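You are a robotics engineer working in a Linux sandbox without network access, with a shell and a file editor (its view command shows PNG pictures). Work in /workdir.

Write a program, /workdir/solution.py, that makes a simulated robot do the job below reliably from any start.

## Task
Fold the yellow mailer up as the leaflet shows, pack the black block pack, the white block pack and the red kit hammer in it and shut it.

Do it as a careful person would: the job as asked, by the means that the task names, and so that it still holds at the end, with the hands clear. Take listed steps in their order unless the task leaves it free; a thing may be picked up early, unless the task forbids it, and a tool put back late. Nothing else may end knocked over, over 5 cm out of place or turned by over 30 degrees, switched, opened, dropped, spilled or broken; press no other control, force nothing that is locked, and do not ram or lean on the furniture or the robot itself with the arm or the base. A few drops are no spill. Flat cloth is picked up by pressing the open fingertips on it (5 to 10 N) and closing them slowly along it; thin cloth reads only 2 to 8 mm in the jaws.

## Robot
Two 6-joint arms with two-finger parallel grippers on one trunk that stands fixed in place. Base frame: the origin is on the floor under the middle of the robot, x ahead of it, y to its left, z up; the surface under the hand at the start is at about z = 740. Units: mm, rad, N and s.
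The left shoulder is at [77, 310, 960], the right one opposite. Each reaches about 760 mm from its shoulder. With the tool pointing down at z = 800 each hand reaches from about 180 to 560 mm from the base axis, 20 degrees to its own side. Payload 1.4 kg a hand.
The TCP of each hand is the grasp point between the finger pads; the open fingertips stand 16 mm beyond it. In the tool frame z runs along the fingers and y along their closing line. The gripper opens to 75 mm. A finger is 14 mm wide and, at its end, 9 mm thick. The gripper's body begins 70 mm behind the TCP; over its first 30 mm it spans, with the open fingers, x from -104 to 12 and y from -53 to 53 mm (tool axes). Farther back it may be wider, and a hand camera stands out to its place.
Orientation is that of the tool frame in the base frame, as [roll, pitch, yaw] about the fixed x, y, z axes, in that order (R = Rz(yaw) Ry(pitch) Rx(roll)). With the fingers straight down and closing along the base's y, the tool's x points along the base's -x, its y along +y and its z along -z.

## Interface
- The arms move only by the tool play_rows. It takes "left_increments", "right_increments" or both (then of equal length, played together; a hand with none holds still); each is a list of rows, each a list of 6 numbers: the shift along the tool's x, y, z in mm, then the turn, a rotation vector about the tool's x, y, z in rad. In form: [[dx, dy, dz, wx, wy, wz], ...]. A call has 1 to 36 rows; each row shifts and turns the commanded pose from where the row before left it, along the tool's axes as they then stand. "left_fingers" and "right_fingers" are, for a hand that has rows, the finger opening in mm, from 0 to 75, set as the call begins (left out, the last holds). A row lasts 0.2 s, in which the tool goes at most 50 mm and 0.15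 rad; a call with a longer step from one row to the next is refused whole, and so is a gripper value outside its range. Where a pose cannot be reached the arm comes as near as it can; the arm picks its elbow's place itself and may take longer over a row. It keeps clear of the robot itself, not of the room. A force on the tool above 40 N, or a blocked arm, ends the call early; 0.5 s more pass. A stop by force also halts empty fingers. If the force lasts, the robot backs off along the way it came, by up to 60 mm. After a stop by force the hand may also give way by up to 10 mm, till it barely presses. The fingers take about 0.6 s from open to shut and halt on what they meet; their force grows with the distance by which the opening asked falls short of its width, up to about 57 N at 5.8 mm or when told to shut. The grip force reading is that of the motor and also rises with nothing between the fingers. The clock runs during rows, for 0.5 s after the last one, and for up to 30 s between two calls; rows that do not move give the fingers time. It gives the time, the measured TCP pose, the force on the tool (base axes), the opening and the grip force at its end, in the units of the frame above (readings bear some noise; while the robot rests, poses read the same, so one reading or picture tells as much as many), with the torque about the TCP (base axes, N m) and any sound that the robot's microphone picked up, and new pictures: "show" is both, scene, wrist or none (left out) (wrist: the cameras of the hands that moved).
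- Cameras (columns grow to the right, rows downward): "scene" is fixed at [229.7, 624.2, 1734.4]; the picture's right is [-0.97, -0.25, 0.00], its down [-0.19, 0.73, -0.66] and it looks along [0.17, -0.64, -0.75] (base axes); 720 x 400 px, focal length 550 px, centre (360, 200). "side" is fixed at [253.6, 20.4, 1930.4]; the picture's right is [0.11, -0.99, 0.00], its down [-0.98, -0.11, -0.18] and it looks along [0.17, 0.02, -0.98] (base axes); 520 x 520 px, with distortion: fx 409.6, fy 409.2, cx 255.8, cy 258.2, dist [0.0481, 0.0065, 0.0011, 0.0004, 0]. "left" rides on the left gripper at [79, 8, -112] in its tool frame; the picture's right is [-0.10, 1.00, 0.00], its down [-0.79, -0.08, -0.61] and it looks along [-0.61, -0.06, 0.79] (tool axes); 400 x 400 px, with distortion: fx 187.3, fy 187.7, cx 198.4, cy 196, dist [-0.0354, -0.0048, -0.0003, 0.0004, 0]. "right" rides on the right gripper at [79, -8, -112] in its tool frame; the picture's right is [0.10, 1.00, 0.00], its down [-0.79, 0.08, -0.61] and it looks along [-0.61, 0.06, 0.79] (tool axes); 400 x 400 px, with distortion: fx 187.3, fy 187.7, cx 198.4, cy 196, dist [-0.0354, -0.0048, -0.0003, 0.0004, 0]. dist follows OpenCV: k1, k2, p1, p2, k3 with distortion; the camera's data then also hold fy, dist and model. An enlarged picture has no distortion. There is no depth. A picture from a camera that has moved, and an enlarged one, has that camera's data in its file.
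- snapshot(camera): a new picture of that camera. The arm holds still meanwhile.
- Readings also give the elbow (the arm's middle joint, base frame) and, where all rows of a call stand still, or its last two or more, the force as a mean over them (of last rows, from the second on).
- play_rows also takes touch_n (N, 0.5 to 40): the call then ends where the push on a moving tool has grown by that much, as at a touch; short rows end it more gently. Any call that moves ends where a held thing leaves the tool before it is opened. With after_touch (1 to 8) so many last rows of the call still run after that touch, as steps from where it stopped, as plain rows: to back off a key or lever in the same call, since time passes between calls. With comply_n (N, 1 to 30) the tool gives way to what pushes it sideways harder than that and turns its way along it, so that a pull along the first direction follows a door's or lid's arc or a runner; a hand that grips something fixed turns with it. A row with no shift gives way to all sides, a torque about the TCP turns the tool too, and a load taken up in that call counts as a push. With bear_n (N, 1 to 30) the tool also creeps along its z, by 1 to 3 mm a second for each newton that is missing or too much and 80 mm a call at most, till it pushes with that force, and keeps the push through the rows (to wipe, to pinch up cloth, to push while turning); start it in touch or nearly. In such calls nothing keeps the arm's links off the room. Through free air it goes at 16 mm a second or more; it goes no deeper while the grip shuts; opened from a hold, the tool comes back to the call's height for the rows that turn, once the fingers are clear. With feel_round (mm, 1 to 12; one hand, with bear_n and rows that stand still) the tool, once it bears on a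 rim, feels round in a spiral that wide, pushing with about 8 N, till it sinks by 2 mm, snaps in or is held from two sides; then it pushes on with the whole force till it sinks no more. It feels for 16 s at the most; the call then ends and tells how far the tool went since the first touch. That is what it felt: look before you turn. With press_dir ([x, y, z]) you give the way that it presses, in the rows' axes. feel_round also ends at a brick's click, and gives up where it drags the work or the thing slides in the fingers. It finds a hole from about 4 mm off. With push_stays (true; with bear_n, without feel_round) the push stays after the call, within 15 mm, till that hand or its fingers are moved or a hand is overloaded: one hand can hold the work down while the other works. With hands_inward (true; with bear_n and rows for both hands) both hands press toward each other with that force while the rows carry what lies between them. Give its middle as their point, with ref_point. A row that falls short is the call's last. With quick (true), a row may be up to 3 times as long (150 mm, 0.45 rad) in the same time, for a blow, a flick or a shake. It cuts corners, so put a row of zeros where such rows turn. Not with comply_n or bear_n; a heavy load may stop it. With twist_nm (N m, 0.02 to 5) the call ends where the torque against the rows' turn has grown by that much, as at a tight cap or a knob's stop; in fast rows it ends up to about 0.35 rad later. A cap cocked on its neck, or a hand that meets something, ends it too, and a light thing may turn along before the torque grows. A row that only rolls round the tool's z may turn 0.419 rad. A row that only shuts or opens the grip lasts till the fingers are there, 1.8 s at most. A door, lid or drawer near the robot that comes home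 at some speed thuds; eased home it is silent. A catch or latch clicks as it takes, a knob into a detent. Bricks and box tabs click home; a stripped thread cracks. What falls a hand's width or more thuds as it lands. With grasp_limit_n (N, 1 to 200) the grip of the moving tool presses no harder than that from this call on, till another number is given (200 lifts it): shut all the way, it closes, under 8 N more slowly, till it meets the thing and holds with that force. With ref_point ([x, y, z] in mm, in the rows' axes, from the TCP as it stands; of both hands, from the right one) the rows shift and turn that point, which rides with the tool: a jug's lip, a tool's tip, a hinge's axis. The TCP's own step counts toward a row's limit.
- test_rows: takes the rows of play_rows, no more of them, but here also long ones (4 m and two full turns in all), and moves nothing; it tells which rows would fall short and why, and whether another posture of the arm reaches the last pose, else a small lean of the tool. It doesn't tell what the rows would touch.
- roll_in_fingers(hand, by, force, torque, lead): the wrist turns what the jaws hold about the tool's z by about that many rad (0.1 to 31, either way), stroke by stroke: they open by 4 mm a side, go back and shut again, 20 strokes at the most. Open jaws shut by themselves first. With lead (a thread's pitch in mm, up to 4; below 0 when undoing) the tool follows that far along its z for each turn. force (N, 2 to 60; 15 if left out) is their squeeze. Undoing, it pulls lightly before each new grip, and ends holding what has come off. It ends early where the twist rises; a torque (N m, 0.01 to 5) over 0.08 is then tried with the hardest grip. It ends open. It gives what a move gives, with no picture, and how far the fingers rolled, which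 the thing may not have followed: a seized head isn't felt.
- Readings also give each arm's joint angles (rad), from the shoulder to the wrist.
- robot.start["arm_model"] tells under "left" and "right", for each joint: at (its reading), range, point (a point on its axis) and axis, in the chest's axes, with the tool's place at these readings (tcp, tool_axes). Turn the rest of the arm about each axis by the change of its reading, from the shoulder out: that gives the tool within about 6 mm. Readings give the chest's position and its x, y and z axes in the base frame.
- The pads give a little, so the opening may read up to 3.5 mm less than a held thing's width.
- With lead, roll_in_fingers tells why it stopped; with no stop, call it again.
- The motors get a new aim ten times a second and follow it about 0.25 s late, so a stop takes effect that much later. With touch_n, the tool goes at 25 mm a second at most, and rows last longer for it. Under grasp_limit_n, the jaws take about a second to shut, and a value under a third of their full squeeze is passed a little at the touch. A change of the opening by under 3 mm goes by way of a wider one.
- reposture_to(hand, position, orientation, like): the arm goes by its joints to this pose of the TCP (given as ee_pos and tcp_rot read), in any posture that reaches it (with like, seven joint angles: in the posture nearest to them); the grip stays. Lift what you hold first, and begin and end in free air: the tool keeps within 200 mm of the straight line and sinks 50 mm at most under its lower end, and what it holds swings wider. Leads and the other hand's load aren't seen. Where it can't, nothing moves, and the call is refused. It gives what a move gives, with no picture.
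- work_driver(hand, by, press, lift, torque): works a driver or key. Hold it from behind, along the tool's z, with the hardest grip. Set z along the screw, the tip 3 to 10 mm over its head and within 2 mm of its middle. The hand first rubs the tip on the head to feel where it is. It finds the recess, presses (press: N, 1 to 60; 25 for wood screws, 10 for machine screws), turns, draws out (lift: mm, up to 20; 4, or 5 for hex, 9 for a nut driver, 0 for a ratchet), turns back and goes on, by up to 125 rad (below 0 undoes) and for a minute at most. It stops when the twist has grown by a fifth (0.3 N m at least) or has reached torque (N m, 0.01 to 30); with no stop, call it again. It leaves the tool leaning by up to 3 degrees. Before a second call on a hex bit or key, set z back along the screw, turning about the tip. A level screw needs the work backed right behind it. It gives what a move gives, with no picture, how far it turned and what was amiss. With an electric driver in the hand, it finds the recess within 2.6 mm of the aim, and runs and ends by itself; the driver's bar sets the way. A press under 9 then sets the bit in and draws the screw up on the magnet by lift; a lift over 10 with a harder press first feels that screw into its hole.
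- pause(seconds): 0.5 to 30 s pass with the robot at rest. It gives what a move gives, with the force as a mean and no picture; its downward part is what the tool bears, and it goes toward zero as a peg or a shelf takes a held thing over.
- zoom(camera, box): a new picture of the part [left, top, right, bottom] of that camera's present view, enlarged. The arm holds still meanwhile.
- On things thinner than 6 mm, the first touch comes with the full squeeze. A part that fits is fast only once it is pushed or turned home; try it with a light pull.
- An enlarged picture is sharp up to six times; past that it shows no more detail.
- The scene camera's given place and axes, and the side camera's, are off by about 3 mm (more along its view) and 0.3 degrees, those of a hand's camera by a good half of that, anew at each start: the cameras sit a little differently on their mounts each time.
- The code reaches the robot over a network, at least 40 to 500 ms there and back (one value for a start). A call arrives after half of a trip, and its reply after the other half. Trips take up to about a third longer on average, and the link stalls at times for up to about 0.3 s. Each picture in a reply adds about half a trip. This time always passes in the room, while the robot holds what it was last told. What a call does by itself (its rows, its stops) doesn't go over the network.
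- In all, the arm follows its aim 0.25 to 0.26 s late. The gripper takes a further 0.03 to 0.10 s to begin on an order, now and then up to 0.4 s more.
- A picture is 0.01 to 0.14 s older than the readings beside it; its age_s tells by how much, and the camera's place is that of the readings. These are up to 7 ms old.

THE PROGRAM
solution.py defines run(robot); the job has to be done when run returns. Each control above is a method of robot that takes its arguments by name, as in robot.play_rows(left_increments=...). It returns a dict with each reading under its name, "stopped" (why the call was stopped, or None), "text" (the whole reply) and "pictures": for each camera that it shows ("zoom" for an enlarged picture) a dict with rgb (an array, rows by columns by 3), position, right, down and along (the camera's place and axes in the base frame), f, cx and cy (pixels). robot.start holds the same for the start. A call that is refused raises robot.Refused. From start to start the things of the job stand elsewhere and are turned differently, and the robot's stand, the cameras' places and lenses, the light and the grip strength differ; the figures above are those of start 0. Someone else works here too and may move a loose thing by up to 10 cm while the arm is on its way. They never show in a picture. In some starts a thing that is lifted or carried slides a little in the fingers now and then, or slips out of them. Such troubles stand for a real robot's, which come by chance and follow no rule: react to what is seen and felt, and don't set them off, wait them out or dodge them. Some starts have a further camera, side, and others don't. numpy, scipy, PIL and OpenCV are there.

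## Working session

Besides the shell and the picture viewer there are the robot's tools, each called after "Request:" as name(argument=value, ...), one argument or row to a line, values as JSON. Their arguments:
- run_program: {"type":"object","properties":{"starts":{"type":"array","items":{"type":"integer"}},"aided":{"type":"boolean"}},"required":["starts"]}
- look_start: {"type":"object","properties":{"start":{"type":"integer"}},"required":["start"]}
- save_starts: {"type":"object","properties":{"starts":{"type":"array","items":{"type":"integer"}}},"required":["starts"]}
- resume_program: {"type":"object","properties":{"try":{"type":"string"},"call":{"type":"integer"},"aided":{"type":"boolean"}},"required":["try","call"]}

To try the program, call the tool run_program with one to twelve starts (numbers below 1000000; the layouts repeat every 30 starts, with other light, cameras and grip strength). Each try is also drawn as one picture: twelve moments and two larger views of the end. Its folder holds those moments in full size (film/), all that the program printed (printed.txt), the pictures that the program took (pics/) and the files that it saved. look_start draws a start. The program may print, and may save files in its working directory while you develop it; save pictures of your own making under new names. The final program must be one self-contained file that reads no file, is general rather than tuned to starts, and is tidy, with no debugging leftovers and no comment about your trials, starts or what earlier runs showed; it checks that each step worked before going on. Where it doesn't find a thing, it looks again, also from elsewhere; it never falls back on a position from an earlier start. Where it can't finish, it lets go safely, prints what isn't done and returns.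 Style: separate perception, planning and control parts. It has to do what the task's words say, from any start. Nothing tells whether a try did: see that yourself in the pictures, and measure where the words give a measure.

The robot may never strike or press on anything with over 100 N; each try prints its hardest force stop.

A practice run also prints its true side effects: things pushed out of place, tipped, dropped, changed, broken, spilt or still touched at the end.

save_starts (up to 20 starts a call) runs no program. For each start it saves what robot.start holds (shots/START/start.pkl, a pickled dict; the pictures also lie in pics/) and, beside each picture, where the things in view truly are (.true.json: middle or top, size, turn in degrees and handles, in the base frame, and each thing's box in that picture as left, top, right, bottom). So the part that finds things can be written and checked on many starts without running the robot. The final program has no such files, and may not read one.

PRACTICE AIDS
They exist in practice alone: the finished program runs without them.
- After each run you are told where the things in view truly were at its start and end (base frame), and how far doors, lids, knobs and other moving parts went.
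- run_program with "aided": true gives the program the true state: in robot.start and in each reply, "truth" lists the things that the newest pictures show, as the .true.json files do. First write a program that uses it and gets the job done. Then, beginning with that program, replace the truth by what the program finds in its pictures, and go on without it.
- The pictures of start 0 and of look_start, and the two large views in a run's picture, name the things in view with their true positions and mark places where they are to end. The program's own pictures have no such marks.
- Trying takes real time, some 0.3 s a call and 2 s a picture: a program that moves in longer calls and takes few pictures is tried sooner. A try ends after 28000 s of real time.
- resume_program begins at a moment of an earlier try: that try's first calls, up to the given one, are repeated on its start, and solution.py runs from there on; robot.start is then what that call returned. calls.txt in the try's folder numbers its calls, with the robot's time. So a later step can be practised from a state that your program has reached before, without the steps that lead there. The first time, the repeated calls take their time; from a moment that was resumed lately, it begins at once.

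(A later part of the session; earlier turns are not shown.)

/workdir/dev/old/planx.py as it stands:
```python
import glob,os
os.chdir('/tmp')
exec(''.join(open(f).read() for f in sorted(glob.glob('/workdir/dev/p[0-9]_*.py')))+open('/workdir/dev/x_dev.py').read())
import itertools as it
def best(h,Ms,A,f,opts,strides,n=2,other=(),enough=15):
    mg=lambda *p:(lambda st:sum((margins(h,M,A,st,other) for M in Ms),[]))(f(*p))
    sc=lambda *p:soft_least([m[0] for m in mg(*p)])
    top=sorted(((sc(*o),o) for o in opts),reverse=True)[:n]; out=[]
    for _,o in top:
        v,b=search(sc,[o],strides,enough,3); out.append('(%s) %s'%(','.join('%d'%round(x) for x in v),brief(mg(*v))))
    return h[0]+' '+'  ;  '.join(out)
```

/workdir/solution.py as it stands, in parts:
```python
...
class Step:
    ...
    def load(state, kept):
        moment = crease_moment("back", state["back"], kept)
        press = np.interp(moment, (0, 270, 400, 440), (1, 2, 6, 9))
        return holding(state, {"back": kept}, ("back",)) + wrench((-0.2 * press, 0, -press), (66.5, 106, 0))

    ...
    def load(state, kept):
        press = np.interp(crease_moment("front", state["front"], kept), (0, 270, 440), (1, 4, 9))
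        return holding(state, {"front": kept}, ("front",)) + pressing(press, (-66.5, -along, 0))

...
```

```bash
cd /workdir/dev; sed -n 270,501p p5_moves.py; cat x_dev.py; cat mk.sh planx.py show.sh
```

```text
    kept = set_angle(most) + 8
    back = course(angles, ("tuck", "lid"), [(most, lid), (kept, 0)], 10)[1:]

    def load(state, kept):
        frames = crease_frames(state)
        push = (crease_moment("lid", state["lid"]) - crease_moment("tuck", state["tuck"], kept)) / PANELS["lid"].length
        return holding(state, {"tuck": kept}, ("tuck",)) + wrench(push * frames["lid"][:3, 2], frames["tuck"][:3, 3])

    there, home = (swing("tuck", part, reach, along, side, camera, [load(state, k) for state in part], ("lid",))
                   for part, k in ((over, 0), (back, kept)))
    there.hold = SETTING
    return (seize(angles, "tuck", to, depth, along, side, camera, least=60) + [there, home]
            + let_go(home.ways[-1], "tuck", 40, depth + 15))


def fold_wing(angles, side, lean, pitch, along, most=126, reach=44, opening=66):
    """Push a wing of the lid round with one finger, then squeeze it flat against the lid, so that it stays upright.

    The lid gives way at first, and must be back up when the wing nears the rim."""
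    s, name = SIDES[side], f"{side} wing"
    rest, lid = angles.get(name, 0), angles.get("lid", 0)
    touch = (name, "lid")

    def way(angle, pushing=True):
        give = np.interp(angle - rest, (0, 15, 45, 80, 105), (6, 24, 20, 4, 0)) if pushing and rest < 30 else 0
        rotation = rot_y(-pitch * np.clip(1 - angle / 110, 0, 1)) @ rot_x(-s * lean) @ DOWN @ rot_z(90 * s)
        state = dict(angles, lid=lid + give, **{name: angle})
        moments = {name: crease_moment(name, angle, rest), "lid": 5 * give} if pushing else None
        way = push_way(state, name, reach, -s * along, rotation, moments, -np.sign(rotation[0, 1]) * (opening / 2 + 4), 4)
        way.angles = dict(state, lid=lid + give / 2)
        return way

    start, there = way(rest - 17, False).pose, [way(a) for a in np.linspace(rest, most, 20)]
    beside = shifted(start, 26 * crease_frames(angles)[name][:3, 0])
    end = there[-1].pose
    shut = shifted(end, (crease_frames(angles)["lid"][0, 3] - 3 - end[0, 3], 0, 0))
    free = shifted(end, (0, s * 45, 0))
    return [Step("over", [Way(backed(beside, 40), angles=angles), Way(backed(beside, 20)), Way(beside), Way(start)], opening),
            Step("push", there, opening, touch=touch),
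            Step("squeeze", [Way(shut, angles=dict(angles, **{name: 175}))], 0, 6, grip=200, pace=6, touch=touch, rows=7),
            Step("open", [Way(end, angles=there[-1].angles)], opening, pace=6, touch=touch),
            Step("away", [Way(free, angles=dict(angles, **{name: 95})), Way(backed(free, 30))], opening, touch=touch)]


def roll_wall(angles, side, flat_tilt, tilt, along, low=50):
    """Push a side flap up and over the ears from below, then straddle it and squeeze its tabs into their slots."""
    s = SIDES[side]
    names = [f"{side} {part}" for part in ("outer", "top", "inner")]
    touch = (*names, f"{side} front ear", f"{side} back ear")

    def way(outer, top, inner, lean, opening, pushing=1.0):
        state = dict(angles, **dict(zip(names, (outer, top, inner))))
        frames = crease_frames(state)
        panel = frames[names[2]]
        rotation = rot_x(-s * lean) @ rot_y(-np.interp(outer, (15, 70), (flat_tilt, tilt))) @ DOWN
        reach = np.interp(outer + top + inner, (30, 70, 200, 270), (55, 52, 52, 45))
        point = apply(panel, (reach, -s * along, 0))
        arms = [np.cross(point - frames[n][:3, 3], (s, 0, 0))[1:] for n in names[::2]]
        moments = -np.interp(outer, (0, 80, 90), (50, 170, 290)), -np.interp(top, (0, 14), (0, 140))
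        force = np.r_[0, np.linalg.lstsq(np.array(arms), moments, rcond=0.2)[0]]
        pose = fingertip_on(panel, reach, -s * along, rotation, -s * (opening / 2 + 4), 4)
        return Way(pose, wrench(pushing * force, point), state)

    def stretch(name, first, last, count, **options):
        return Step(name, [way(*row) for row in np.linspace(first, last, count + 1)[1:]], last[4], touch=touch, **options)

    marks = [(20, 5, 4, low, 0, 1), (54, 7, 7, 23, 0, 1), (71, 7, 7, 23, 75, 1), (90, 12, 12, 23, 75, 1),
             (90, 45, 14, 23, 75, 1), (90, 78, 14, 23, 75, 1), (90, 86, 44, 10, 75, 1),
             (90, 88, 60, 4, 50, 0.6), (90, 90, 74, 0, 27, 0.3), (90, 90, 90, 0, 8, 0)]
    under = way(*marks[0]).pose
    under = shifted(under, (0, 0, 16 - under[2, 3]))
    squeeze = stretch("squeeze", marks[-2], marks[-1], 3, grip=200, rows=9)
    squeeze.fingers = 0
    end = squeeze.ways[-1].pose
    high = shifted(end, 16 * UP)
    return [
        Step("over", [Way(shifted(under, (0, s * 55, z)), angles=angles) for z in (50, 0)], 0),
        Step("under", [Way(under)], 0, touch=touch),
        *(stretch("roll", a, b, 1 + (a[4] == b[4]) * int(sum(b[:3]) - sum(a[:3])) // 7) for a, b in zip(marks, marks[1:-1])), squeeze,
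        Step("again", [Way(end), Way(high)], 14, touch=touch, rows=3),
        Step("grip", [Way(high)], 0, 8, grip=12, touch=touch, rows=6),
        Step("seat", [Way(high, pressing(11, end[:3, 3])), Way(end, pressing(22, end[:3, 3]))], None, 8, pace=4, touch=touch),
        Step("ease", [Way(end)], None, 8, touch=touch),
        Step("let go", [Way(end)], 36, touch=touch, rows=2),
        Step("away", [Way(backed(end, d)) for d in (40, 80)], 36, pace=15, touch=touch)]


def press_on(angles, point, rotation, opening, force, touch=("table", *PANELS)):
    """Set the fingertips down on a point and press."""
    pose = frame(rotation, np.add(point, (0, 0, abs(rotation[2]) @ (7, opening / 2 + 8, 0))))
    return [Step("over", [Way(shifted(pose, z * UP), angles=angles) for z in (60, 12)], opening, touch=touch),
            Step("press", [Way(pose), Way(pose, pressing(force, point))], opening, pace=3, touch=touch)]


def closing_forces(state, rest):
    """The forces on the tuck and on the lid that hold both at their angles and leave the box where it is."""
    frames = crease_frames(state)
    push = (crease_moment("tuck", state["tuck"], rest) + 40) / TUCK_REACH
    missing = 125 + 2.6 * state["lid"] - push * (TUCK_REACH + PANELS["lid"].length * cos(state["tuck"]))
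    on_tuck, on_lid = push * frames["tuck"][:3, 2], max(3, missing / LID_REACH) * frames["lid"][:3, 2]
    drag = np.clip((on_tuck + on_lid)[0], 0, 0.3 * np.linalg.norm(on_lid))
    return on_tuck, on_lid + drag * frames["lid"][:3, 0]


def tuck_course(angles, most=114):
    """The lid's and the tuck's angles while the tuck is folded under, and while it goes in."""
    names = ("lid", "tuck")
    return (course(angles, names, [(44, angles["tuck"] + 24), (48, 95), (50, most)], 5),
            course(angles, names, [(50, most), (68, most)], 3)[1:])


def push_tuck(angles, first, last, along):
    """Bring the lid down by its tuck, fold the tuck under with the shut fingers and lead it in behind the front wall."""
    lid, rest = angles["lid"], angles["tuck"]

    def way(state, force=(0, 0, 0)):
        rotation = between(first, last, (state["tuck"] + state["lid"] - 50) / 120)
        pose = fingertip_on(crease_frames(state)["tuck"], TUCK_REACH, along, rotation)
        return Way(pose, wrench(force, pose[:3, 3]), state)

    fold, enter = tuck_course(angles)
    lower = course(angles, ("lid", "tuck"), [(lid, rest), (lid + 8, rest + 14), (44, rest + 24)], 5)
    start, end = way(dict(angles, tuck=rest - 20)).pose, way(dict(enter[-1], tuck=100)).pose
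    down = [way(state, -UP * np.interp(state["lid"] - lid, (0, 10, 20, 32), (0, 1.6, 2.3, 3.4))) for state in lower]
    return [Step("over", [Way(shifted(start, 35 * UP), angles=angles), Way(start)], 0),
            Step("lower", down, 0, touch=("tuck",)),
            Step("fold", [way(state, closing_forces(state, rest)[0]) for state in fold], 0, touch=("tuck",)),
            Step("enter", [way(state, closing_forces(state, rest)[0]) for state in enter], 0, touch=("tuck", "front")),
            Step("away", [Way(backed(shifted(end, (-x, 0, 4)), d), angles=dict(enter[-1], tuck=103))
                          for x, d in ((0, 0), (10, 15), (10, 60))], 0, touch=("tuck",))]


def steady_lid(angles, rotation, along):
    """Hold the box by its lid, and lower the lid, while the other hand works on the tuck."""
    def way(state, force=None):
        pose = fingertip_on(crease_frames(state)["lid"], LID_REACH, along, rotation)
        return Way(pose, wrench(closing_forces(state, angles["tuck"])[1] if force is None else force, pose[:3, 3]), state)

    fold, enter = tuck_course(angles)
    start = way(fold[0], (0, 0, 0))
    normal = crease_frames(fold[0])["lid"][:3, 2]
    return [Step("over", [Way(shifted(start.pose, -d * normal), angles=fold[0]) for d in (50, 10)], 0, touch=("lid",)),
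            Step("press", [start, way(fold[0], (-0.7, 0, -2.5))], 0, pace=3, touch=("lid",)),
            Step("fold", [way(state) for state in fold], 0, touch=("lid",)),
            Step("enter", [way(state) for state in enter], 0, touch=("lid",)),
            Step("away", [way(enter[-1], (-1.5, 0, -9))] * 3, 0, touch=("lid",))]


def press_lid(angles, rotation, along, reach=112, force=8):
    """Press the lid shut and keep it down until its crease has set."""
    def way(lid, push):
        state = dict(angles, lid=lid, tuck=np.interp(lid, (62, 90), (106, 90)))
        panel = crease_frames(state)["lid"]
        return Way(fingertip_on(panel, reach, along, rotation), pressing(push, apply(panel, (reach, along, 0))), state)

    start, end = way(angles["lid"] - 8, 0).pose, way(90, 0).pose
    down = Step("shut", [way(lid, 4) for lid in np.linspace(angles["lid"], 90, 8)] + [way(90, force)], 0, pace=6, touch=("lid", "tuck"))
    down.hold = SETTING
    return [Step("over", [Way(shifted(start, 40 * UP), angles=angles), Way(start)], 0), down,
            Step("away", [Way(end), Way(shifted(end, 70 * UP))], 0, pace=6, touch=("lid", "tuck"))]


def right_back_wall(angles, side, rotation, reach=34, along=60):
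    """Nudge the back wall upright by a wing of the lid, so that its ears no longer prop up the side wall's rim."""
    name = f"{side} wing"

    def way(back, bend):
        state = dict(angles, back=back, lid=angles.get("lid", 0) + bend, **{name: angles.get(name, 0) + bend})
        return push_way(state, name, reach, -SIDES[side] * along, rotation, {name: 3 * max(bend, 0)})

    start = way(76, -4).pose
    beside = shifted(start, (0, SIDES[side] * 40, 0))
    return [Step("over", [Way(backed(beside, 30), angles=dict(angles, back=80)), Way(beside), Way(start)], 0),
            Step("nudge", [way(82, 0), way(88, 4), way(88, 14), way(88, 0)], 0, pace=6, touch=(name,)),
            Step("away", [Way(start), Way(beside), Way(backed(beside, 30))], 0, pace=15, touch=(name,))]


def press_rim(angles, side, tilt, along, force=20):
    """Press a double wall down by its rim, so that its tabs click home."""
    point = (along, SIDES[side] * 101, 75)
    touch = [f"{side} {part}" for part in ("outer", "top", "inner", "front ear", "back ear")]
    steps = press_on(angles, point, rot_y(-tilt) @ DOWN, 0, force, touch)
    steps[0].ways[0].pose = backed(steps[0].ways[1].pose, 25)
    on = steps[1].ways[0].pose
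    return steps + [Step("off", [Way(on), Way(backed(on, 35))], 0, pace=6, touch=touch)]


# ---------------------------------------------------------------- planning: the moves that pack

def grip_on(item, pitch, flip, lean=0):
    """The fingertips' pose in an item's frame when they hold it low down, leaning by `pitch` along it."""
    rotation = rot_x(lean) @ rot_z(180 * flip) @ rot_y(-pitch) @ DOWN
    lowest = abs(rotation[2]) @ (7, item.width / 2 + 8, 0)
    return frame(rotation, (item.grip_at + 6 * rotation[0, 2], 0, lowest + 1))


def item_balls(item, pose):
    """Spheres along an item's outline."""
    return moved_balls(pose, np.c_[item.outline + (0, 0, 11), np.full(len(item.outline), 2)])


def pick_up(item, pose, pitch, flip, lean):
    grip, opening = pose @ grip_on(item, pitch, flip, lean), max(36, item.width + 15)
    touch, holds = ("table", "floor", "clutter"), (item.width - 6, item.width + 5)
    return [Step("over", [Way(shifted(grip, 55 * UP))], opening, touch=touch),
            Step("down", [Way(shifted(grip, z * UP)) for z in (25, 0)], opening, pace=6, touch=touch),
            Step("close", [Way(grip)], 0, item.width, grip=35, touch=touch, rows=7, holds=holds),
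            Step("lift", [Way(shifted(grip, z * UP)) for z in (15, 55)], None, item.width, touch=touch, holds=holds)]


def put_down(item, pose, pitch, flip):
    grip, opening = pose @ grip_on(item, pitch, flip), max(26, item.width + 8)
    touch, holds = ("table", "floor"), (item.width - 6, item.width + 5)
    high = shifted(grip, (98 - pose[2, 3]) * UP)
    return [Step("over", [Way(high)], None, item.width, touch=touch, holds=holds),
            Step("down", [Way(blend(grip, high, share)) for share in (0.7, 0.4, 0.15)] + [Way(grip, pressing(1.5, grip[:3, 3]))],
                 None, item.width, pace=7, touch=touch),
            Step("open", [Way(grip)], opening, touch=touch, rows=3),
            Step("away", [Way(blend(grip, high, share)) for share in (0.3, 1)], opening, touch=touch)]


def pull_nearer(item, pose, way_round, tilt, roll, distance):
    """Hook two fingers behind an item that lies too far off, and pull it across its length."""
    toward = np.array([0, way_round, 0])
    behind = item.width / 2 + 15 + 14 * np.tan(np.radians(tilt))
    start = pose @ frame(leaning(90 * way_round, tilt, roll), (item.grip_at, -way_round * behind, 4 + 7 * sin(tilt)))
    end, touch = shifted(start, (distance + 8) * pose[:3, :3] @ toward), ("table", "clutter")
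    clear = shifted(end, -10 * pose[:3, :3] @ toward)
    return [Step("over", [Way(shifted(start, 50 * UP))], 40, touch=touch),
            Step("down", [Way(start)], 40, pace=6, touch=touch),
            Step("pull", [Way(blend(start, end, share)) for share in (0.3, 0.6, 1)], 40, pace=6, touch=touch),
            Step("away", [Way(clear), Way(shifted(clear, 50 * UP))], 40, touch=touch)]
# ---------------------------------------------------------------- dev harness
import pickle,sys,os
sys.path.insert(0,'/workdir/dev')
import geo
np.set_printoptions(precision=1,suppress=True,linewidth=200)
LOG=open('log.txt','w')
def log(*a): print(*a,file=LOG,flush=True)
def aim(az,tilt,roll=0): return rot_z(az)@rot_y(-tilt)@rot_z(roll)@DOWN
def MM(x,y,yaw): return frame(rot_z(yaw),(x,y,740))
def brief(o,n=2): return ' | '.join('%d %s@%s'%x for x in sorted(o)[:n])
class Dev(Arms):
    def __init__(s,robot):
        super().__init__(robot); s.n=0; s.angles={}; s.truth={t['name']:t for t in robot.start['truth']}
    def save(s,name,quiet=False):
        pickle.dump({k:v for k,v in s.__dict__.items() if k not in('robot','errors')+(('cams',) if quiet else ())}|{'ev':{h:s.errors[h].values for h in HANDS},'reply':dict(s.reply,pictures={})},open(name+'.pkl','wb'))
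        if not quiet: print('saved',name,'at call',s.n)
    def load_(s,path):
        d=pickle.load(open('/workdir/runs/'+path+'.pkl','rb'))
        if 'cams' not in d: d['cams']=pickle.load(open('/workdir/runs/040_start0/carried.pkl','rb'))['cams']
        if 'cmd' in d: d['command']=d['cmd']; d['reply']=d['r']
        s.__dict__.update(d)
        for h in HANDS: s.errors[h].values=d['ev'][h]
    def call(s,name,**k):
        s.n+=1; r=super().call(name,**k)
        if 'time' in r:
            for l in r['text'].split('\n'):
                if not l.startswith(('stops so far','time:','left_','right_','chest ','left joints allow','right joints allow')): log('   TEXT',l)
        if 'truth' in r: s.truth={t['name']:t for t in r['truth']}
        if 'time' in r: s.save('a%d'%s.n,True)
        return r
    def sync(s):
        t=s.truth['yellow mailer']; s.M=MM(*t['centre'][:2],t['yaw']+90)
    def state(s):
        m=s.truth.get('yellow mailer')
        return (str([*m['centre'],m['yaw']+90,m['tilt']]).replace('.0','') if m else '')+' '+' '.join(''.join(w[0] for w in n.split()[2:])+'=%d'%t['now'] for n,t in s.truth.items() if 'now' in t and abs(t['now'])>=1.5 and s.shown(n,t['now']))
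    def lid(s):
        for k,t in s.truth.items():
            if 'lid wing' in k: return round(np.degrees(np.arcsin(-np.dot(t['axis'],s.M[:3,0])*np.sign(t['axis'][2]))))
    def shown(s,n,v):
        s.last=getattr(s,'last',{}); new=abs(s.last.get(n,0)-v)>=1.5
        if new: s.last[n]=v
        return new
    def note(s,h,name):
        t=(inverse(s.M)@s.tip(h)); g=inverse(s.M)@s.aim(h); q=s.joints(h); tq=np.radians(solve_joints(h,s.command[h])[0]-q)*JOINT_STIFFNESS
        J=np.array([joint_torques(h,q,wrench(e,s.tip(h)[:3,3])) for e in s.M[:3,:3].T]).T; W=1/np.array([.5,.5,.5,.15,.15,.15]); f=np.linalg.lstsq(J*W[:,None],tq*W,rcond=None)[0]
        log(s.n,name,h[0],np.round(t[:3,3]).astype(int),'err',np.round(t[:3,3]-g[:3,3]).astype(int),'%.0fdeg'%gap(t,g)[1],'f',f,'w',s.width(h),'|',s.state())
    def things(s):
        s.seen=getattr(s,'seen',{}); s.seen.update({k:v for k,v in s.truth.items() if 'pack' in k or 'hammer' in k})
        return np.array([(*apply(MM(*t['centre'][:2],t['yaw']),(a*(t['size'][0]/2-8),b*(t['size'][1]/2-8),12)),3) for k,t in s.seen.items() if not k.startswith('goal') for a in np.linspace(-1,1,6) for b in np.linspace(-1,1,4)]).reshape(-1,4)
    def other(s,h): return np.vstack([s.balls('left' if h=='right' else 'right'),s.things()])
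    def do(s,h,steps,go=True,force=False):
        o=margins(h,s.M,s.angles,steps,s.other(h))
        if min(o)[0]<4: log('  plan',brief(o))
        if min(o)[0]<-3 and not force: raise RuntimeError('plan')
        if go: s.goto(h,s.M@steps[0].ways[0].pose,steps[0].fingers)
        for st in steps:
            s.play(h,s.M,st)
            if st.name not in('over','press','open','away'): s.note(h,st.name)
            for w in st.ways: s.angles=w.angles or s.angles
    def fit(s,h,f,seeds,strides,enough=8,oth=None):
        oth=s.other(h) if oth is None else oth; v,b=search(lambda *p:soft_least([m[0] for m in margins(h,s.M,s.angles,f(*p),oth)]),seeds,strides,enough); log('  fit',np.round(v),'%.0f'%b); return f(*v)
    def goto(s,h,T,opening=None):
        a=s.aim(h); best=None; oth=s.other(h)
        for st in [[T]]+[[shifted(a,z*UP),shifted(T,z2*UP),T] for z,z2 in((40,40),(0,80),(80,0),(100,100),(160,160))]+[[shifted(a,60*UP),PARK[h],shifted(T,60*UP),T]]:
            q=[solve_joints(h,x)[0] for x in [a]+st]; m=99
            if len(st)>1 and min(reach_margin(h,x) for x in st[:-1])<6: continue
            for qa,qb in zip(q,q[1:]):
                B=arm_balls(h,np.linspace(qa,qb,12),75 if opening is None else opening); m=min(m,card_gap(moved_balls(inverse(s.M),B),[s.angles])[0],plate_gap(B[:,:HAND_COUNT])-10,ball_gap(B,oth)-15)
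            if best is None or m>best[0]+3: best=(m,st)
            if m>15: break
        if best[0]<8: log('  TRANSIT',round(best[0]))
        if best[0]<-6: raise RuntimeError('transit')
        s.glide(h,best[1],opening); s.resync(h)
    def resync(s,h):
        q=solve_joints(h,s.command[h])[0]; e=gap(s.command[h],read_tip(s.reply,h))
        if e[0]>8 or e[1]>2:
            log('  RESYNC',q-s.joints(h)); raise RuntimeError('resync'); T=s.command[h]@inverse(TIP)
            s.call('reposture_to',hand=h,position=T[:3,3].tolist(),orientation=Rotation.from_matrix(T[:3,:3]).as_euler('xyz').tolist(),like=list(s.reply[h+'_joint angles']))
    def park(s,h): s.goto(h,PARK[h])
    def zoom(s,cam,p,size):
        c=s.cams[cam]; q=apply(inverse(geo.camT(c)),apply(s.M,p)); uv=geo.pix(c,q); r=size/2*c['f']/q[2]; H,W=c['rgb'].shape[:2]; rx=r*W/H
        return s.call('zoom',camera=cam,box=[int(max(0,uv[0]-rx)),int(max(0,uv[1]-r)),int(min(W,uv[0]+rx)),int(min(H,uv[1]+r))])['pictures']['zoom']
    def look(s,p=(0,0,50),size=420,cams=('scene','side')):
        for cam in cams: s.zoom(cam,p,size)
    def eye(s,h): s.call('zoom',camera=h,box=[0,0,400,400])
    def mount(s,h):
        k=SIGN[h]; u,_,v=np.linalg.svd(np.array([[-.1*k,1,0],[-.79,-.08*k,-.61],[-.61,-.06*k,.79]]).T); return inverse(TIP)@frame(u@v,(79,8*k,-112))
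    def peek(s,h,p,d,dist,half=70,rolls=range(0,360,45)):
        def f(roll,a,b):
            return [Step('look',[Way(frame(pointing(-unit(d),(1,0.01,0))@rot_z(roll)@rot_x(a)@rot_y(b),np.add(p,dist*unit(d)))@inverse(s.mount(h)),angles=s.angles)],75)]
        st=s.fit(h,f,[(r,0,0) for r in rolls],(20,8,8),10); s.goto(h,s.M@st[0].ways[0].pose,75); s.call('pause',seconds=.5)
        q=apply(inverse(s.tip(h)@s.mount(h))@s.M,p); uv=q[:2]/q[2]*187+(198,196); r=half*187/q[2]
        return s.call('zoom',camera=h,box=[int(np.clip(x,0,400)) for x in(*(uv-r),*(uv+r))])
    def carry(s,h,to,pace=10):
        G=inverse(s.M)@s.aim(h); rel=inverse(s.M)@to
        log('  carry reach',[int(reach_margin(h,s.M@blend(np.eye(4),rel,k)@G)) for k in(0,.5,1)])
        L=move_wrench(inverse(s.M),s.load[h]); s.play(h,s.M,Step('carry',[Way(blend(np.eye(4),rel,k)@G,move_wrench(blend(np.eye(4),rel,k),L)) for k in np.linspace(0,1,8)],pace=pace)); s.M=to; s.note(h,'carry')
    def drag(s,h,xy,f=9,at=(0,0)):
        G=frame(pointing((0,0,-1),s.M[:3,:3].T@(-1,0,0)),(*at,3)); d=s.M[:3,:3].T@np.r_[xy-s.M[:2,3],0]; t=('table',*PANELS)
        s.do(h,[Step('over',[Way(shifted(G,60*UP)),Way(shifted(G,10*UP))],0,touch=t),Step('press',[Way(G),Way(G,pressing(f,G[:3,3]))],0,pace=3,touch=t),
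           Step('drag',[Way(shifted(G,k*d),wrench(unit(d)*.33*(f+1)-f*UP,G[:3,3]+k*d)) for k in(0,1)],0,pace=8,touch=t),Step('off',[Way(shifted(G,d),pressing(f/2,G[:3,3]+d)),Way(shifted(G,d)),Way(shifted(G,d+50*UP))],0,touch=t)]); s.sync()
    def hold(s,h,work=(),press=5,to=90,reach=47):
        k=SIGN[h]; o='left' if h=='right' else 'right'
        def f(along,side,cam):
            st=pinch(s.angles,'front',reach,along,side,cam)
            return st+[swing('front',course(s.angles,('front',),[s.angles['front'],to+.01]),reach,along,side,cam,[NO_LOAD]*9)]
        s.do(h,s.fit(h,f,[(-58*k,32*k,-k)],(0,6,0),6)); s.press(h,press); s.sync()
    def press(s,h,f):
        T=inverse(s.M)@s.aim(h); s.play(h,s.M,Step('press',[Way(T,pressing(f,T[:3,3]))])); s.note(h,'pressed')
    def real(s):
        for n in PANELS:
            for k,t in s.truth.items():
                if 'now' in t and k.endswith('mailer '+{'front':'front wall','back':'back wall','tuck':'tuck flap'}.get(n,n.replace('outer','outer wall').replace('top','wall top').replace('inner','inner wall').replace('wing','lid wing'))): s.angles[n]=t['now']
        s.sync()
    def ear(s,h,e):
        k=SIGN[h]; f=lambda a0,t0,r0,a1,t1,r1:push_round(s.angles,f'{h} {e} ear',(k*a0,t0,k*r0),(k*a1,t1,k*r1),146 if (h,e)==('left','back') else 138,48,24,SETTING)
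        s.do(h,s.fit(h,f,[(100,30,180,90,45,180),(100,5,0,74,30,0),(104,42,90,134,56,90),(116,34,30,174,18,80),(72,46,75,144,56,110)],(16,8,20,16,8,20),6)); s.real()
    def nudge(s,h):
        k=SIGN[h]; s.do(h,s.fit(h,lambda a,t,r:right_back_wall(s.angles,h,leaning(k*a,t,k*r)),[(90,43,70),(98,80,80)],(16,8,20),3)); s.real()
    def rim(s,h):
        s.do(h,s.fit(h,lambda t,u:press_rim(s.angles,h,t,u),[(28,-10)],(4,0),3)); s.real()
    def wing(s,h):
        st=s.fit(h,lambda l,p,a:fold_wing(s.angles,h,l,p,a),[(70,0,65),(59,2,65)],(8,10,0),3); w=st[1].ways
        s.do(h,[st[0]]+[Step('push',w[i:i+5],None,66,touch=st[1].touch) for i in range(0,20,5)]+st[2:]); s.real()
    def flap(s,h,look=()):
        o='left' if h=='right' else 'right'; k=SIGN[h]
        st=s.fit(h,lambda a,b,c:roll_wall(s.angles,h,a,b,c),[(0,24,-8)],(0,4,0),3)
        G=inverse(s.M)@s.aim(o); L=move_wrench(inverse(s.M),s.load[o]); up=hinge((0,-k*108,0),(k,0,0),11)
        s.play(o,s.M,Step('tip',[Way(G),Way(up@G)],pace=6)); s.note(o,'tipped')
        s.do(h,st[:2])
        s.play(o,s.M,Step('tip',[Way(G),Way(G,L)],pace=6)); s.note(o,'down')
        for i,x in enumerate(st[2:]):
            s.do(h,[x],go=False,force=True)
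            if i in look: s.eye(h)
            if abs((inverse(s.M)@s.tip(h))[2,3]-(inverse(s.M)@s.aim(h))[2,3])>32: s.look(size=300); raise RuntimeError('stuck')
        s.real()
    def both(s,n,lead,low,high,**st):
        L=st[lead]; N=len(L.ways); d=None
        for i in list(range(0,N,n))+[N-1]:
            w=L.ways[i:i+n][-1]; s.angles=w.angles; d=-UP if lead=='left' else crease_frames(s.angles)['lid'][:3,2]
            s.follow({h:[Way(s.M@w.pose,move_wrench(s.M,w.load+wrench((h==lead)*s.extra*d,w.pose[:3,3]))) for w in x.ways[i:i+n]] for h,x in st.items()},L.pace)
            for h in st: s.note(h,L.name)
            D=s.M[:3,:3]@d; s.extra=np.clip(s.extra+.8*D@(s.aim(lead)-s.tip(lead))[:3,3]/(D@compliance(lead,s.joints(lead))@D),low,high)
            log('    lid',s.lid(),'want',round(s.angles['lid']),round(s.angles['tuck']),'extra %.1f'%s.extra)
    def crease(s,h='left'):
        s.do(h,s.fit(h,lambda a,sd:crease_tuck(s.angles,a,sd,1,85,-10),[(65,-30)],(0,6),4)); s.real()
    def tuck(s):
        s.angles.update(back=90.5,lid=s.lid()); A=dict(s.angles); s.extra=0
        f=lambda a,t,r,a1,t1,r1:push_tuck(A,(a,t,r),(a1,t1,r1),0)
        w=s.fit('left',f,[(104,43,-110,160,30,-80)],(16,8,20,16,8,20),5,())
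        r=s.fit('right',lambda a,t,r:steady_lid(A,leaning(a,t,r),0),[(-82,47,-80),(-74,37,0)],(16,8,20),6,swept('left',s.M,w[2:]))
        s.do('left',w[:1]); s.both(3,'left',-.5,3,left=w[1]); s.extra=0; s.do('right',r[:2],force=True); s.note('right','steady'); log('lid',s.lid())
        s.both(3,'right',-2,3,left=w[2],right=r[2]); s.look(size=300,cams=('scene',)); s.both(2,'right',-2,4,left=w[3],right=r[3]); s.look(size=300,cams=('scene',))
        s.follow({h:[Way(s.M@w.pose,move_wrench(s.M,w.load)) for w in x.ways] for h,x in (('left',w[4]),('right',r[4]))}); s.real(); s.angles['lid']=s.lid(); log('lid',s.lid()); s.save('entered')
        s.unpress('right'); s.park('right'); s.real(); s.angles['lid']=s.lid(); log('lid',s.lid(),s.state()); s.look(size=300)
        s.do('left',s.fit('left',lambda a,t,r:press_lid(s.angles,leaning(a,t,r),0),[(130,25,90),(130,25,-90)],(16,8,20),6)); s.note('left','end'); log('lid',s.lid())
    def unpress(s,h):
        T=inverse(s.M)@s.aim(h); s.play(h,s.M,Step('off',[Way(T),Way(shifted(T,12*UP)),Way(shifted(T,60*UP))]))
    def release(s,h,opening=50,up=55):
        T=inverse(s.M)@s.aim(h)
        s.play(h,s.M,Step('open',[Way(T)],opening,rows=2)); s.play(h,s.M,Step('away',[Way(backed(T,up))],pace=15)); s.note(h,'released')
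PARK={h:frame(aim(0,10),[330,-500 if h=='right' else 250,980]) for h in HANDS}
#!/bin/bash
cd /workdir; cat dev/p[0-9]_*.py dev/x_dev.py - > solution.py
import glob,os,pickle,time,sys,json
os.chdir('/tmp')
exec(''.join(open(f).read() for f in sorted(glob.glob('/workdir/dev/p[0-9]_*.py'))))
np.set_printoptions(precision=1,suppress=True,linewidth=200)
def MM(x,y,yaw): return frame(rot_z(yaw),(x,y,740))
def brief(o,n=2): return ' | '.join('%d %s@%s'%x for x in sorted(o)[:n])
def draw(S,v,k=1):
    im=cv2.resize((v.picture['rgb']*(.6+.4*v.clear[...,None])).astype(np.uint8),None,fx=k,fy=k,interpolation=cv2.INTER_CUBIC)
    c=Contours(panel_poses(S.place,S.angles),v.camera[:3,3]); c.project(v); o,p=c.find(v,3)
    for uv,f,s,oo,pp,g in zip(c.pixels,c.free,c.shown,o,p,c.gain):
        if s: cv2.circle(im,[int(x) for x in (uv+.5)*k],1,((0,160,0) if f else (0,0,255)) if pp>(.1 if f else .06) and abs(oo)<2*np.hypot(.5/g,.7) else (255,0,0),-1)
    return im
def sheet(ims,cols,name='/workdir/pics/m.png'):
    ims=ims+[0*ims[0]]*(-len(ims)%cols); cv2.imwrite(name,np.vstack([np.hstack(ims[i:i+cols]) for i in range(0,len(ims),cols)])[...,::-1])
#!/bin/bash
# show.sh [cols] [H] : log and zoom montage of the newest run
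r=$(ls -d /workdir/runs/* | tail -1); cut -c1-190 $r/log.txt; cd $r/pics 2>/dev/null || exit; python3 /workdir/dev/mont.py /workdir/pics/m.png ${1:-4} ${2:-300} $(ls *zoom.png | tail -${3:-16})
```

```bash
cd /tmp; ls t*.py; cat t1.py; echo ------; cat t2.py; echo -----; cat t3.py; ls /workdir/runs | tail -5; ls /workdir/runs/085_start0; nproc; free -g
```

```text
t.py
t1.py
t2.py
t3.py
top.py
exec(open('/workdir/dev/planx.py').read())
print(len(EDGE_PANEL)); ims=[]
for run in ('085_start0','085_start3'):
    V=pickle.load(open(f'/workdir/runs/{run}/views.pkl','rb')); t=time.time()
    vs=[View(v['c'],arm_balls(v['h'],v['q'],75),v['h'],v['q'],v['tip']) for v in V]; t1=time.time()
    S=Sight(); S.place=locate(vs[::21],MM(420,-150,0),{},300,180); print(heading(S.place),S.place[:3,3],heading(V[0]['M']),V[0]['M'][:3,3],t1-t,time.time()-t1)
    S.doubt(20,5,.02,dict.fromkeys(CREASES,.3)); t=time.time()
    print(np.array([100*S.refine([v]) for v in vs]).astype(int),time.time()-t)
    print(heading(S.place),S.place[:3,3],[S.errors[h].values for h in HANDS]); ims+=[draw(S,vs[i]) for i in(41,83)]
    pickle.dump({h:S.errors[h].values for h in HANDS}|{'M':S.place},open(f'/tmp/full_{run}.pkl','wb'))
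sheet(ims,4)
------
exec(open('/workdir/dev/planx.py').read())
rng=np.random.default_rng(0); np.set_printoptions(precision=1)
W={h:[] for h in HANDS}
for h in HANDS:
    while len(W[h])<200:
        t=frame(leaning(rng.uniform(0,360),72*rng.uniform()**.6,rng.uniform(0,360)),(rng.uniform(300,520),rng.uniform(-330,-60),rng.uniform(745,900)))
        if reach_margin(h,t)>6: W[h].append(solve_joints(h,t)[0])
for run in ('085_start0','085_start3'):
    V=pickle.load(open(f'/workdir/runs/{run}/views.pkl','rb')); F=pickle.load(open(f'/tmp/full_{run}.pkl','rb'))
    vs=[View(v['c'],arm_balls(v['h'],v['q'],75),v['h'],v['q'],v['tip']) for v in V]
    for n in (4,6,9,14):
      out=[]
      for seed in range(3):
        S=Sight(); S.place=V[0]['M']; S.doubt(20,5,.02,dict.fromkeys(CREASES,.3))
        for h in HANDS:
            c=[v for v in vs if v.hand==h]; ch=[c[seed*9]]
            while len(ch)<n: ch.append(max(c,key=lambda v:min(np.linalg.norm((v.joints-w.joints)*(1,1,1,1,1,.5)) for w in ch)))
            for v in ch: S.refine([v])
        for h in HANDS:
            d=np.linalg.norm(((inverse(S.place)@S.errors[h].true_tip(np.array(W[h])))-(inverse(F['M'])@ArmErrors(h,F[h]).true_tip(np.array(W[h]))))[:,:3,3],axis=1); out.append('%.1f/%.1f'%(np.median(d),np.percentile(d,95)))
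      print(run,n,out)
-----
exec(open('/workdir/dev/planx.py').read())
T={t['name']:t for f in glob.glob(f'/workdir/shots/3/pics/*.true.json') for t in json.load(open(f))['things']}
V=pickle.load(open(f'/workdir/runs/085_start3/views.pkl','rb')); F=pickle.load(open('/tmp/full_085_start3.pkl','rb')); E={h:ArmErrors(h,F[h]) for h in HANDS}; G=MM(330,-202,-5)@inverse(F['M'])
vs=[View(v['c'],arm_balls(v['h'],v['q'],75),v['h'],v['q'],v['tip']) for v in V]
for v in vs: v.camera=G@E[v.hand].true_camera(v.joints,v.mount)
for name,it in ITEMS.items():
    t=T[name]; print(name,t['centre'],t['yaw'],{k:v for k,v in t.items() if k not in('centre','yaw','box','name')}); out=[]; t0=time.time()
    for v in vs:
        g=level_grid(np.array(t['centre'][:2])-50,np.array(t['centre'][:2])+50,760,10)
        if from_above(v,g)[1].mean()>.6:
            p,s=it.find([v],748,np.array([280,-50]),np.array([700,450])); out.append('%d,%d,%d:%.2f'%(*(p[:2,3]-t['centre'][:2]),(heading(p)-t['yaw']+90)%180-90,s))
    print(' '.join(out),time.time()-t0)
C=Clutter(vs[::4],MM(330,-202,-5)); print(C.back)
im=np.dstack([(C.layers[0][1]<0)*255,(C.layers[1][1]<0)*255,0*C.layers[0][1]])[::-1,::-1].astype(np.uint8); sheet([cv2.resize(im,None,fx=2,fy=2)],1)
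082_start0
083_start0
084_start0
085_start0
085_start3
calls.txt
film.png
log.txt
printed.txt
solution.py
views.pkl
2
               total        used        free      shared  buff/cache   available
Mem:               3           0           3           0           0           3
Swap:              0           0           0
```

```bash
cd /workdir; cat solution.py | sed -n '/^def run/,$p'; cat dev/mont.py; python3 - <<'E'
import pickle,json
for s in range(0,20,4):
    d=pickle.load(open(f'shots/{s}/start.pkl','rb'))
    print(s,d['left_ee_pos'],d['right_ee_pos'],d['left_tcp_rot'],list(d['pictures']))
print(d.keys())
for t in json.load(open('shots/0/pics/000_side.true.json')): print(t) if isinstance(t,dict) and ('pack' in t.get('name','') or 'hammer' in t.get('name','')) else None
E
```

```text
def run(robot):
    d=Dev(robot); d.sync(); d.things(); rng=np.random.default_rng(1); P,N=geo.outline(); out=[]
    for h in HANDS: d.glide(h,[PARK[h]])
    for h in HANDS:
        T=[]; k=SIGN[h]
        while len(T)<42:
            p=(rng.uniform(280,520),d.M[1,3]+rng.uniform(-200,150)+(100 if k>0 else 0),rng.uniform(830,960)); t=frame(leaning(rng.uniform(0,360),60*rng.uniform()**.7,rng.uniform(0,360)),p)
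            if reach_margin(h,t)<12: continue
            B=arm_balls(h,solve_joints(h,t)[0],75)
            if (B[:,2]-B[:,3]).min()<805 or B[:,0].max()>600 or B[:HAND_COUNT,1].min()<-500 or plate_gap(B[:HAND_COUNT])<30 or ball_gap(B,d.other(h))<50: continue
            q=apply(inverse(t@d.mount(h))@d.M,P); uv=q[:,:2]/q[:,2:]
            if ((q[:,2]>0)&(abs(uv[:,0])<1)&(uv[:,1]>-1)&(uv[:,1]<.1)).mean()<.35: continue
            T.append(t)
        while T:
            q=d.joints(h); t=T.pop(int(np.argmin([abs(solve_joints(h,x)[0]-q).max() for x in T])))
            try: d.goto(h,t,75)
            except RuntimeError: d.command[h]=d.command[h]; continue
            c=robot.snapshot(camera=h)['pictures'][h]
            out.append(dict(h=h,q=d.joints(h),cmd=solve_joints(h,d.command[h])[0],tip=read_tip(d.reply,h),c=c,M=d.M))
        d.park(h)
    pickle.dump(out,open('views.pkl','wb'))
import sys,cv2,numpy as np
def mont(ims,cols,H=None):
    H=H or max(i.shape[0] for i in ims)
    ims=[cv2.resize(i,(round(i.shape[1]*H/i.shape[0]),H),interpolation=cv2.INTER_AREA if H<i.shape[0] else cv2.INTER_CUBIC) for i in ims]
    rows=[np.hstack(ims[k:k+cols]) for k in range(0,len(ims),cols)]
    W=max(r.shape[1] for r in rows)
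    return np.vstack([np.pad(r,((0,0),(0,W-r.shape[1]),(0,0))) for r in rows])
if __name__=='__main__':
    out,cols,H=sys.argv[1],int(sys.argv[2]),int(sys.argv[3])
    ims=[]
    for f in sys.argv[4:]:
        im=cv2.imread(f); cv2.putText(im,f.split('/')[-1][:-4],(4,14),0,.45,(0,0,255),1); ims.append(im)
    cv2.imwrite(out,mont(ims,cols,H or None))
0 [350.8, 494.1, 952.8] [299.3, -148.9, 981.9] [3.124, 0.002, -3.138] ['scene', 'right', 'left', 'side']
4 [272.4, 444.5, 987.8] [343.4, -196.8, 977.7] [3.126, -0.005, -3.14] ['scene', 'right', 'left', 'side']
8 [276.5, 441.4, 997.4] [285.8, -172.0, 1011.9] [3.126, 0.002, -3.133] ['scene', 'right', 'left', 'side']
12 [318.3, 534.1, 952.0] [306.3, -132.9, 952.3] [3.124, -0.002, -3.138] ['scene', 'right', 'left', 'side']
16 [353.7, 176.1, 951.7] [263.3, -79.0, 1014.9] [3.136, 0.0, -3.142] ['scene', 'right', 'left', 'side']
dict_keys(['stopped', 'text', 'time', 'left_ee_pos', 'left_tcp_rot', 'left_wrist_force', 'left_torque', 'left_width', 'left_gripper_force', 'left_joint angles', 'left_elbow', 'right_ee_pos', 'right_tcp_rot', 'right_wrist_force', 'right_torque', 'right_width', 'right_gripper_force', 'right_joint angles', 'right_elbow', 'chest position', 'chest axes', 'pictures', 'arm_model'])
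```

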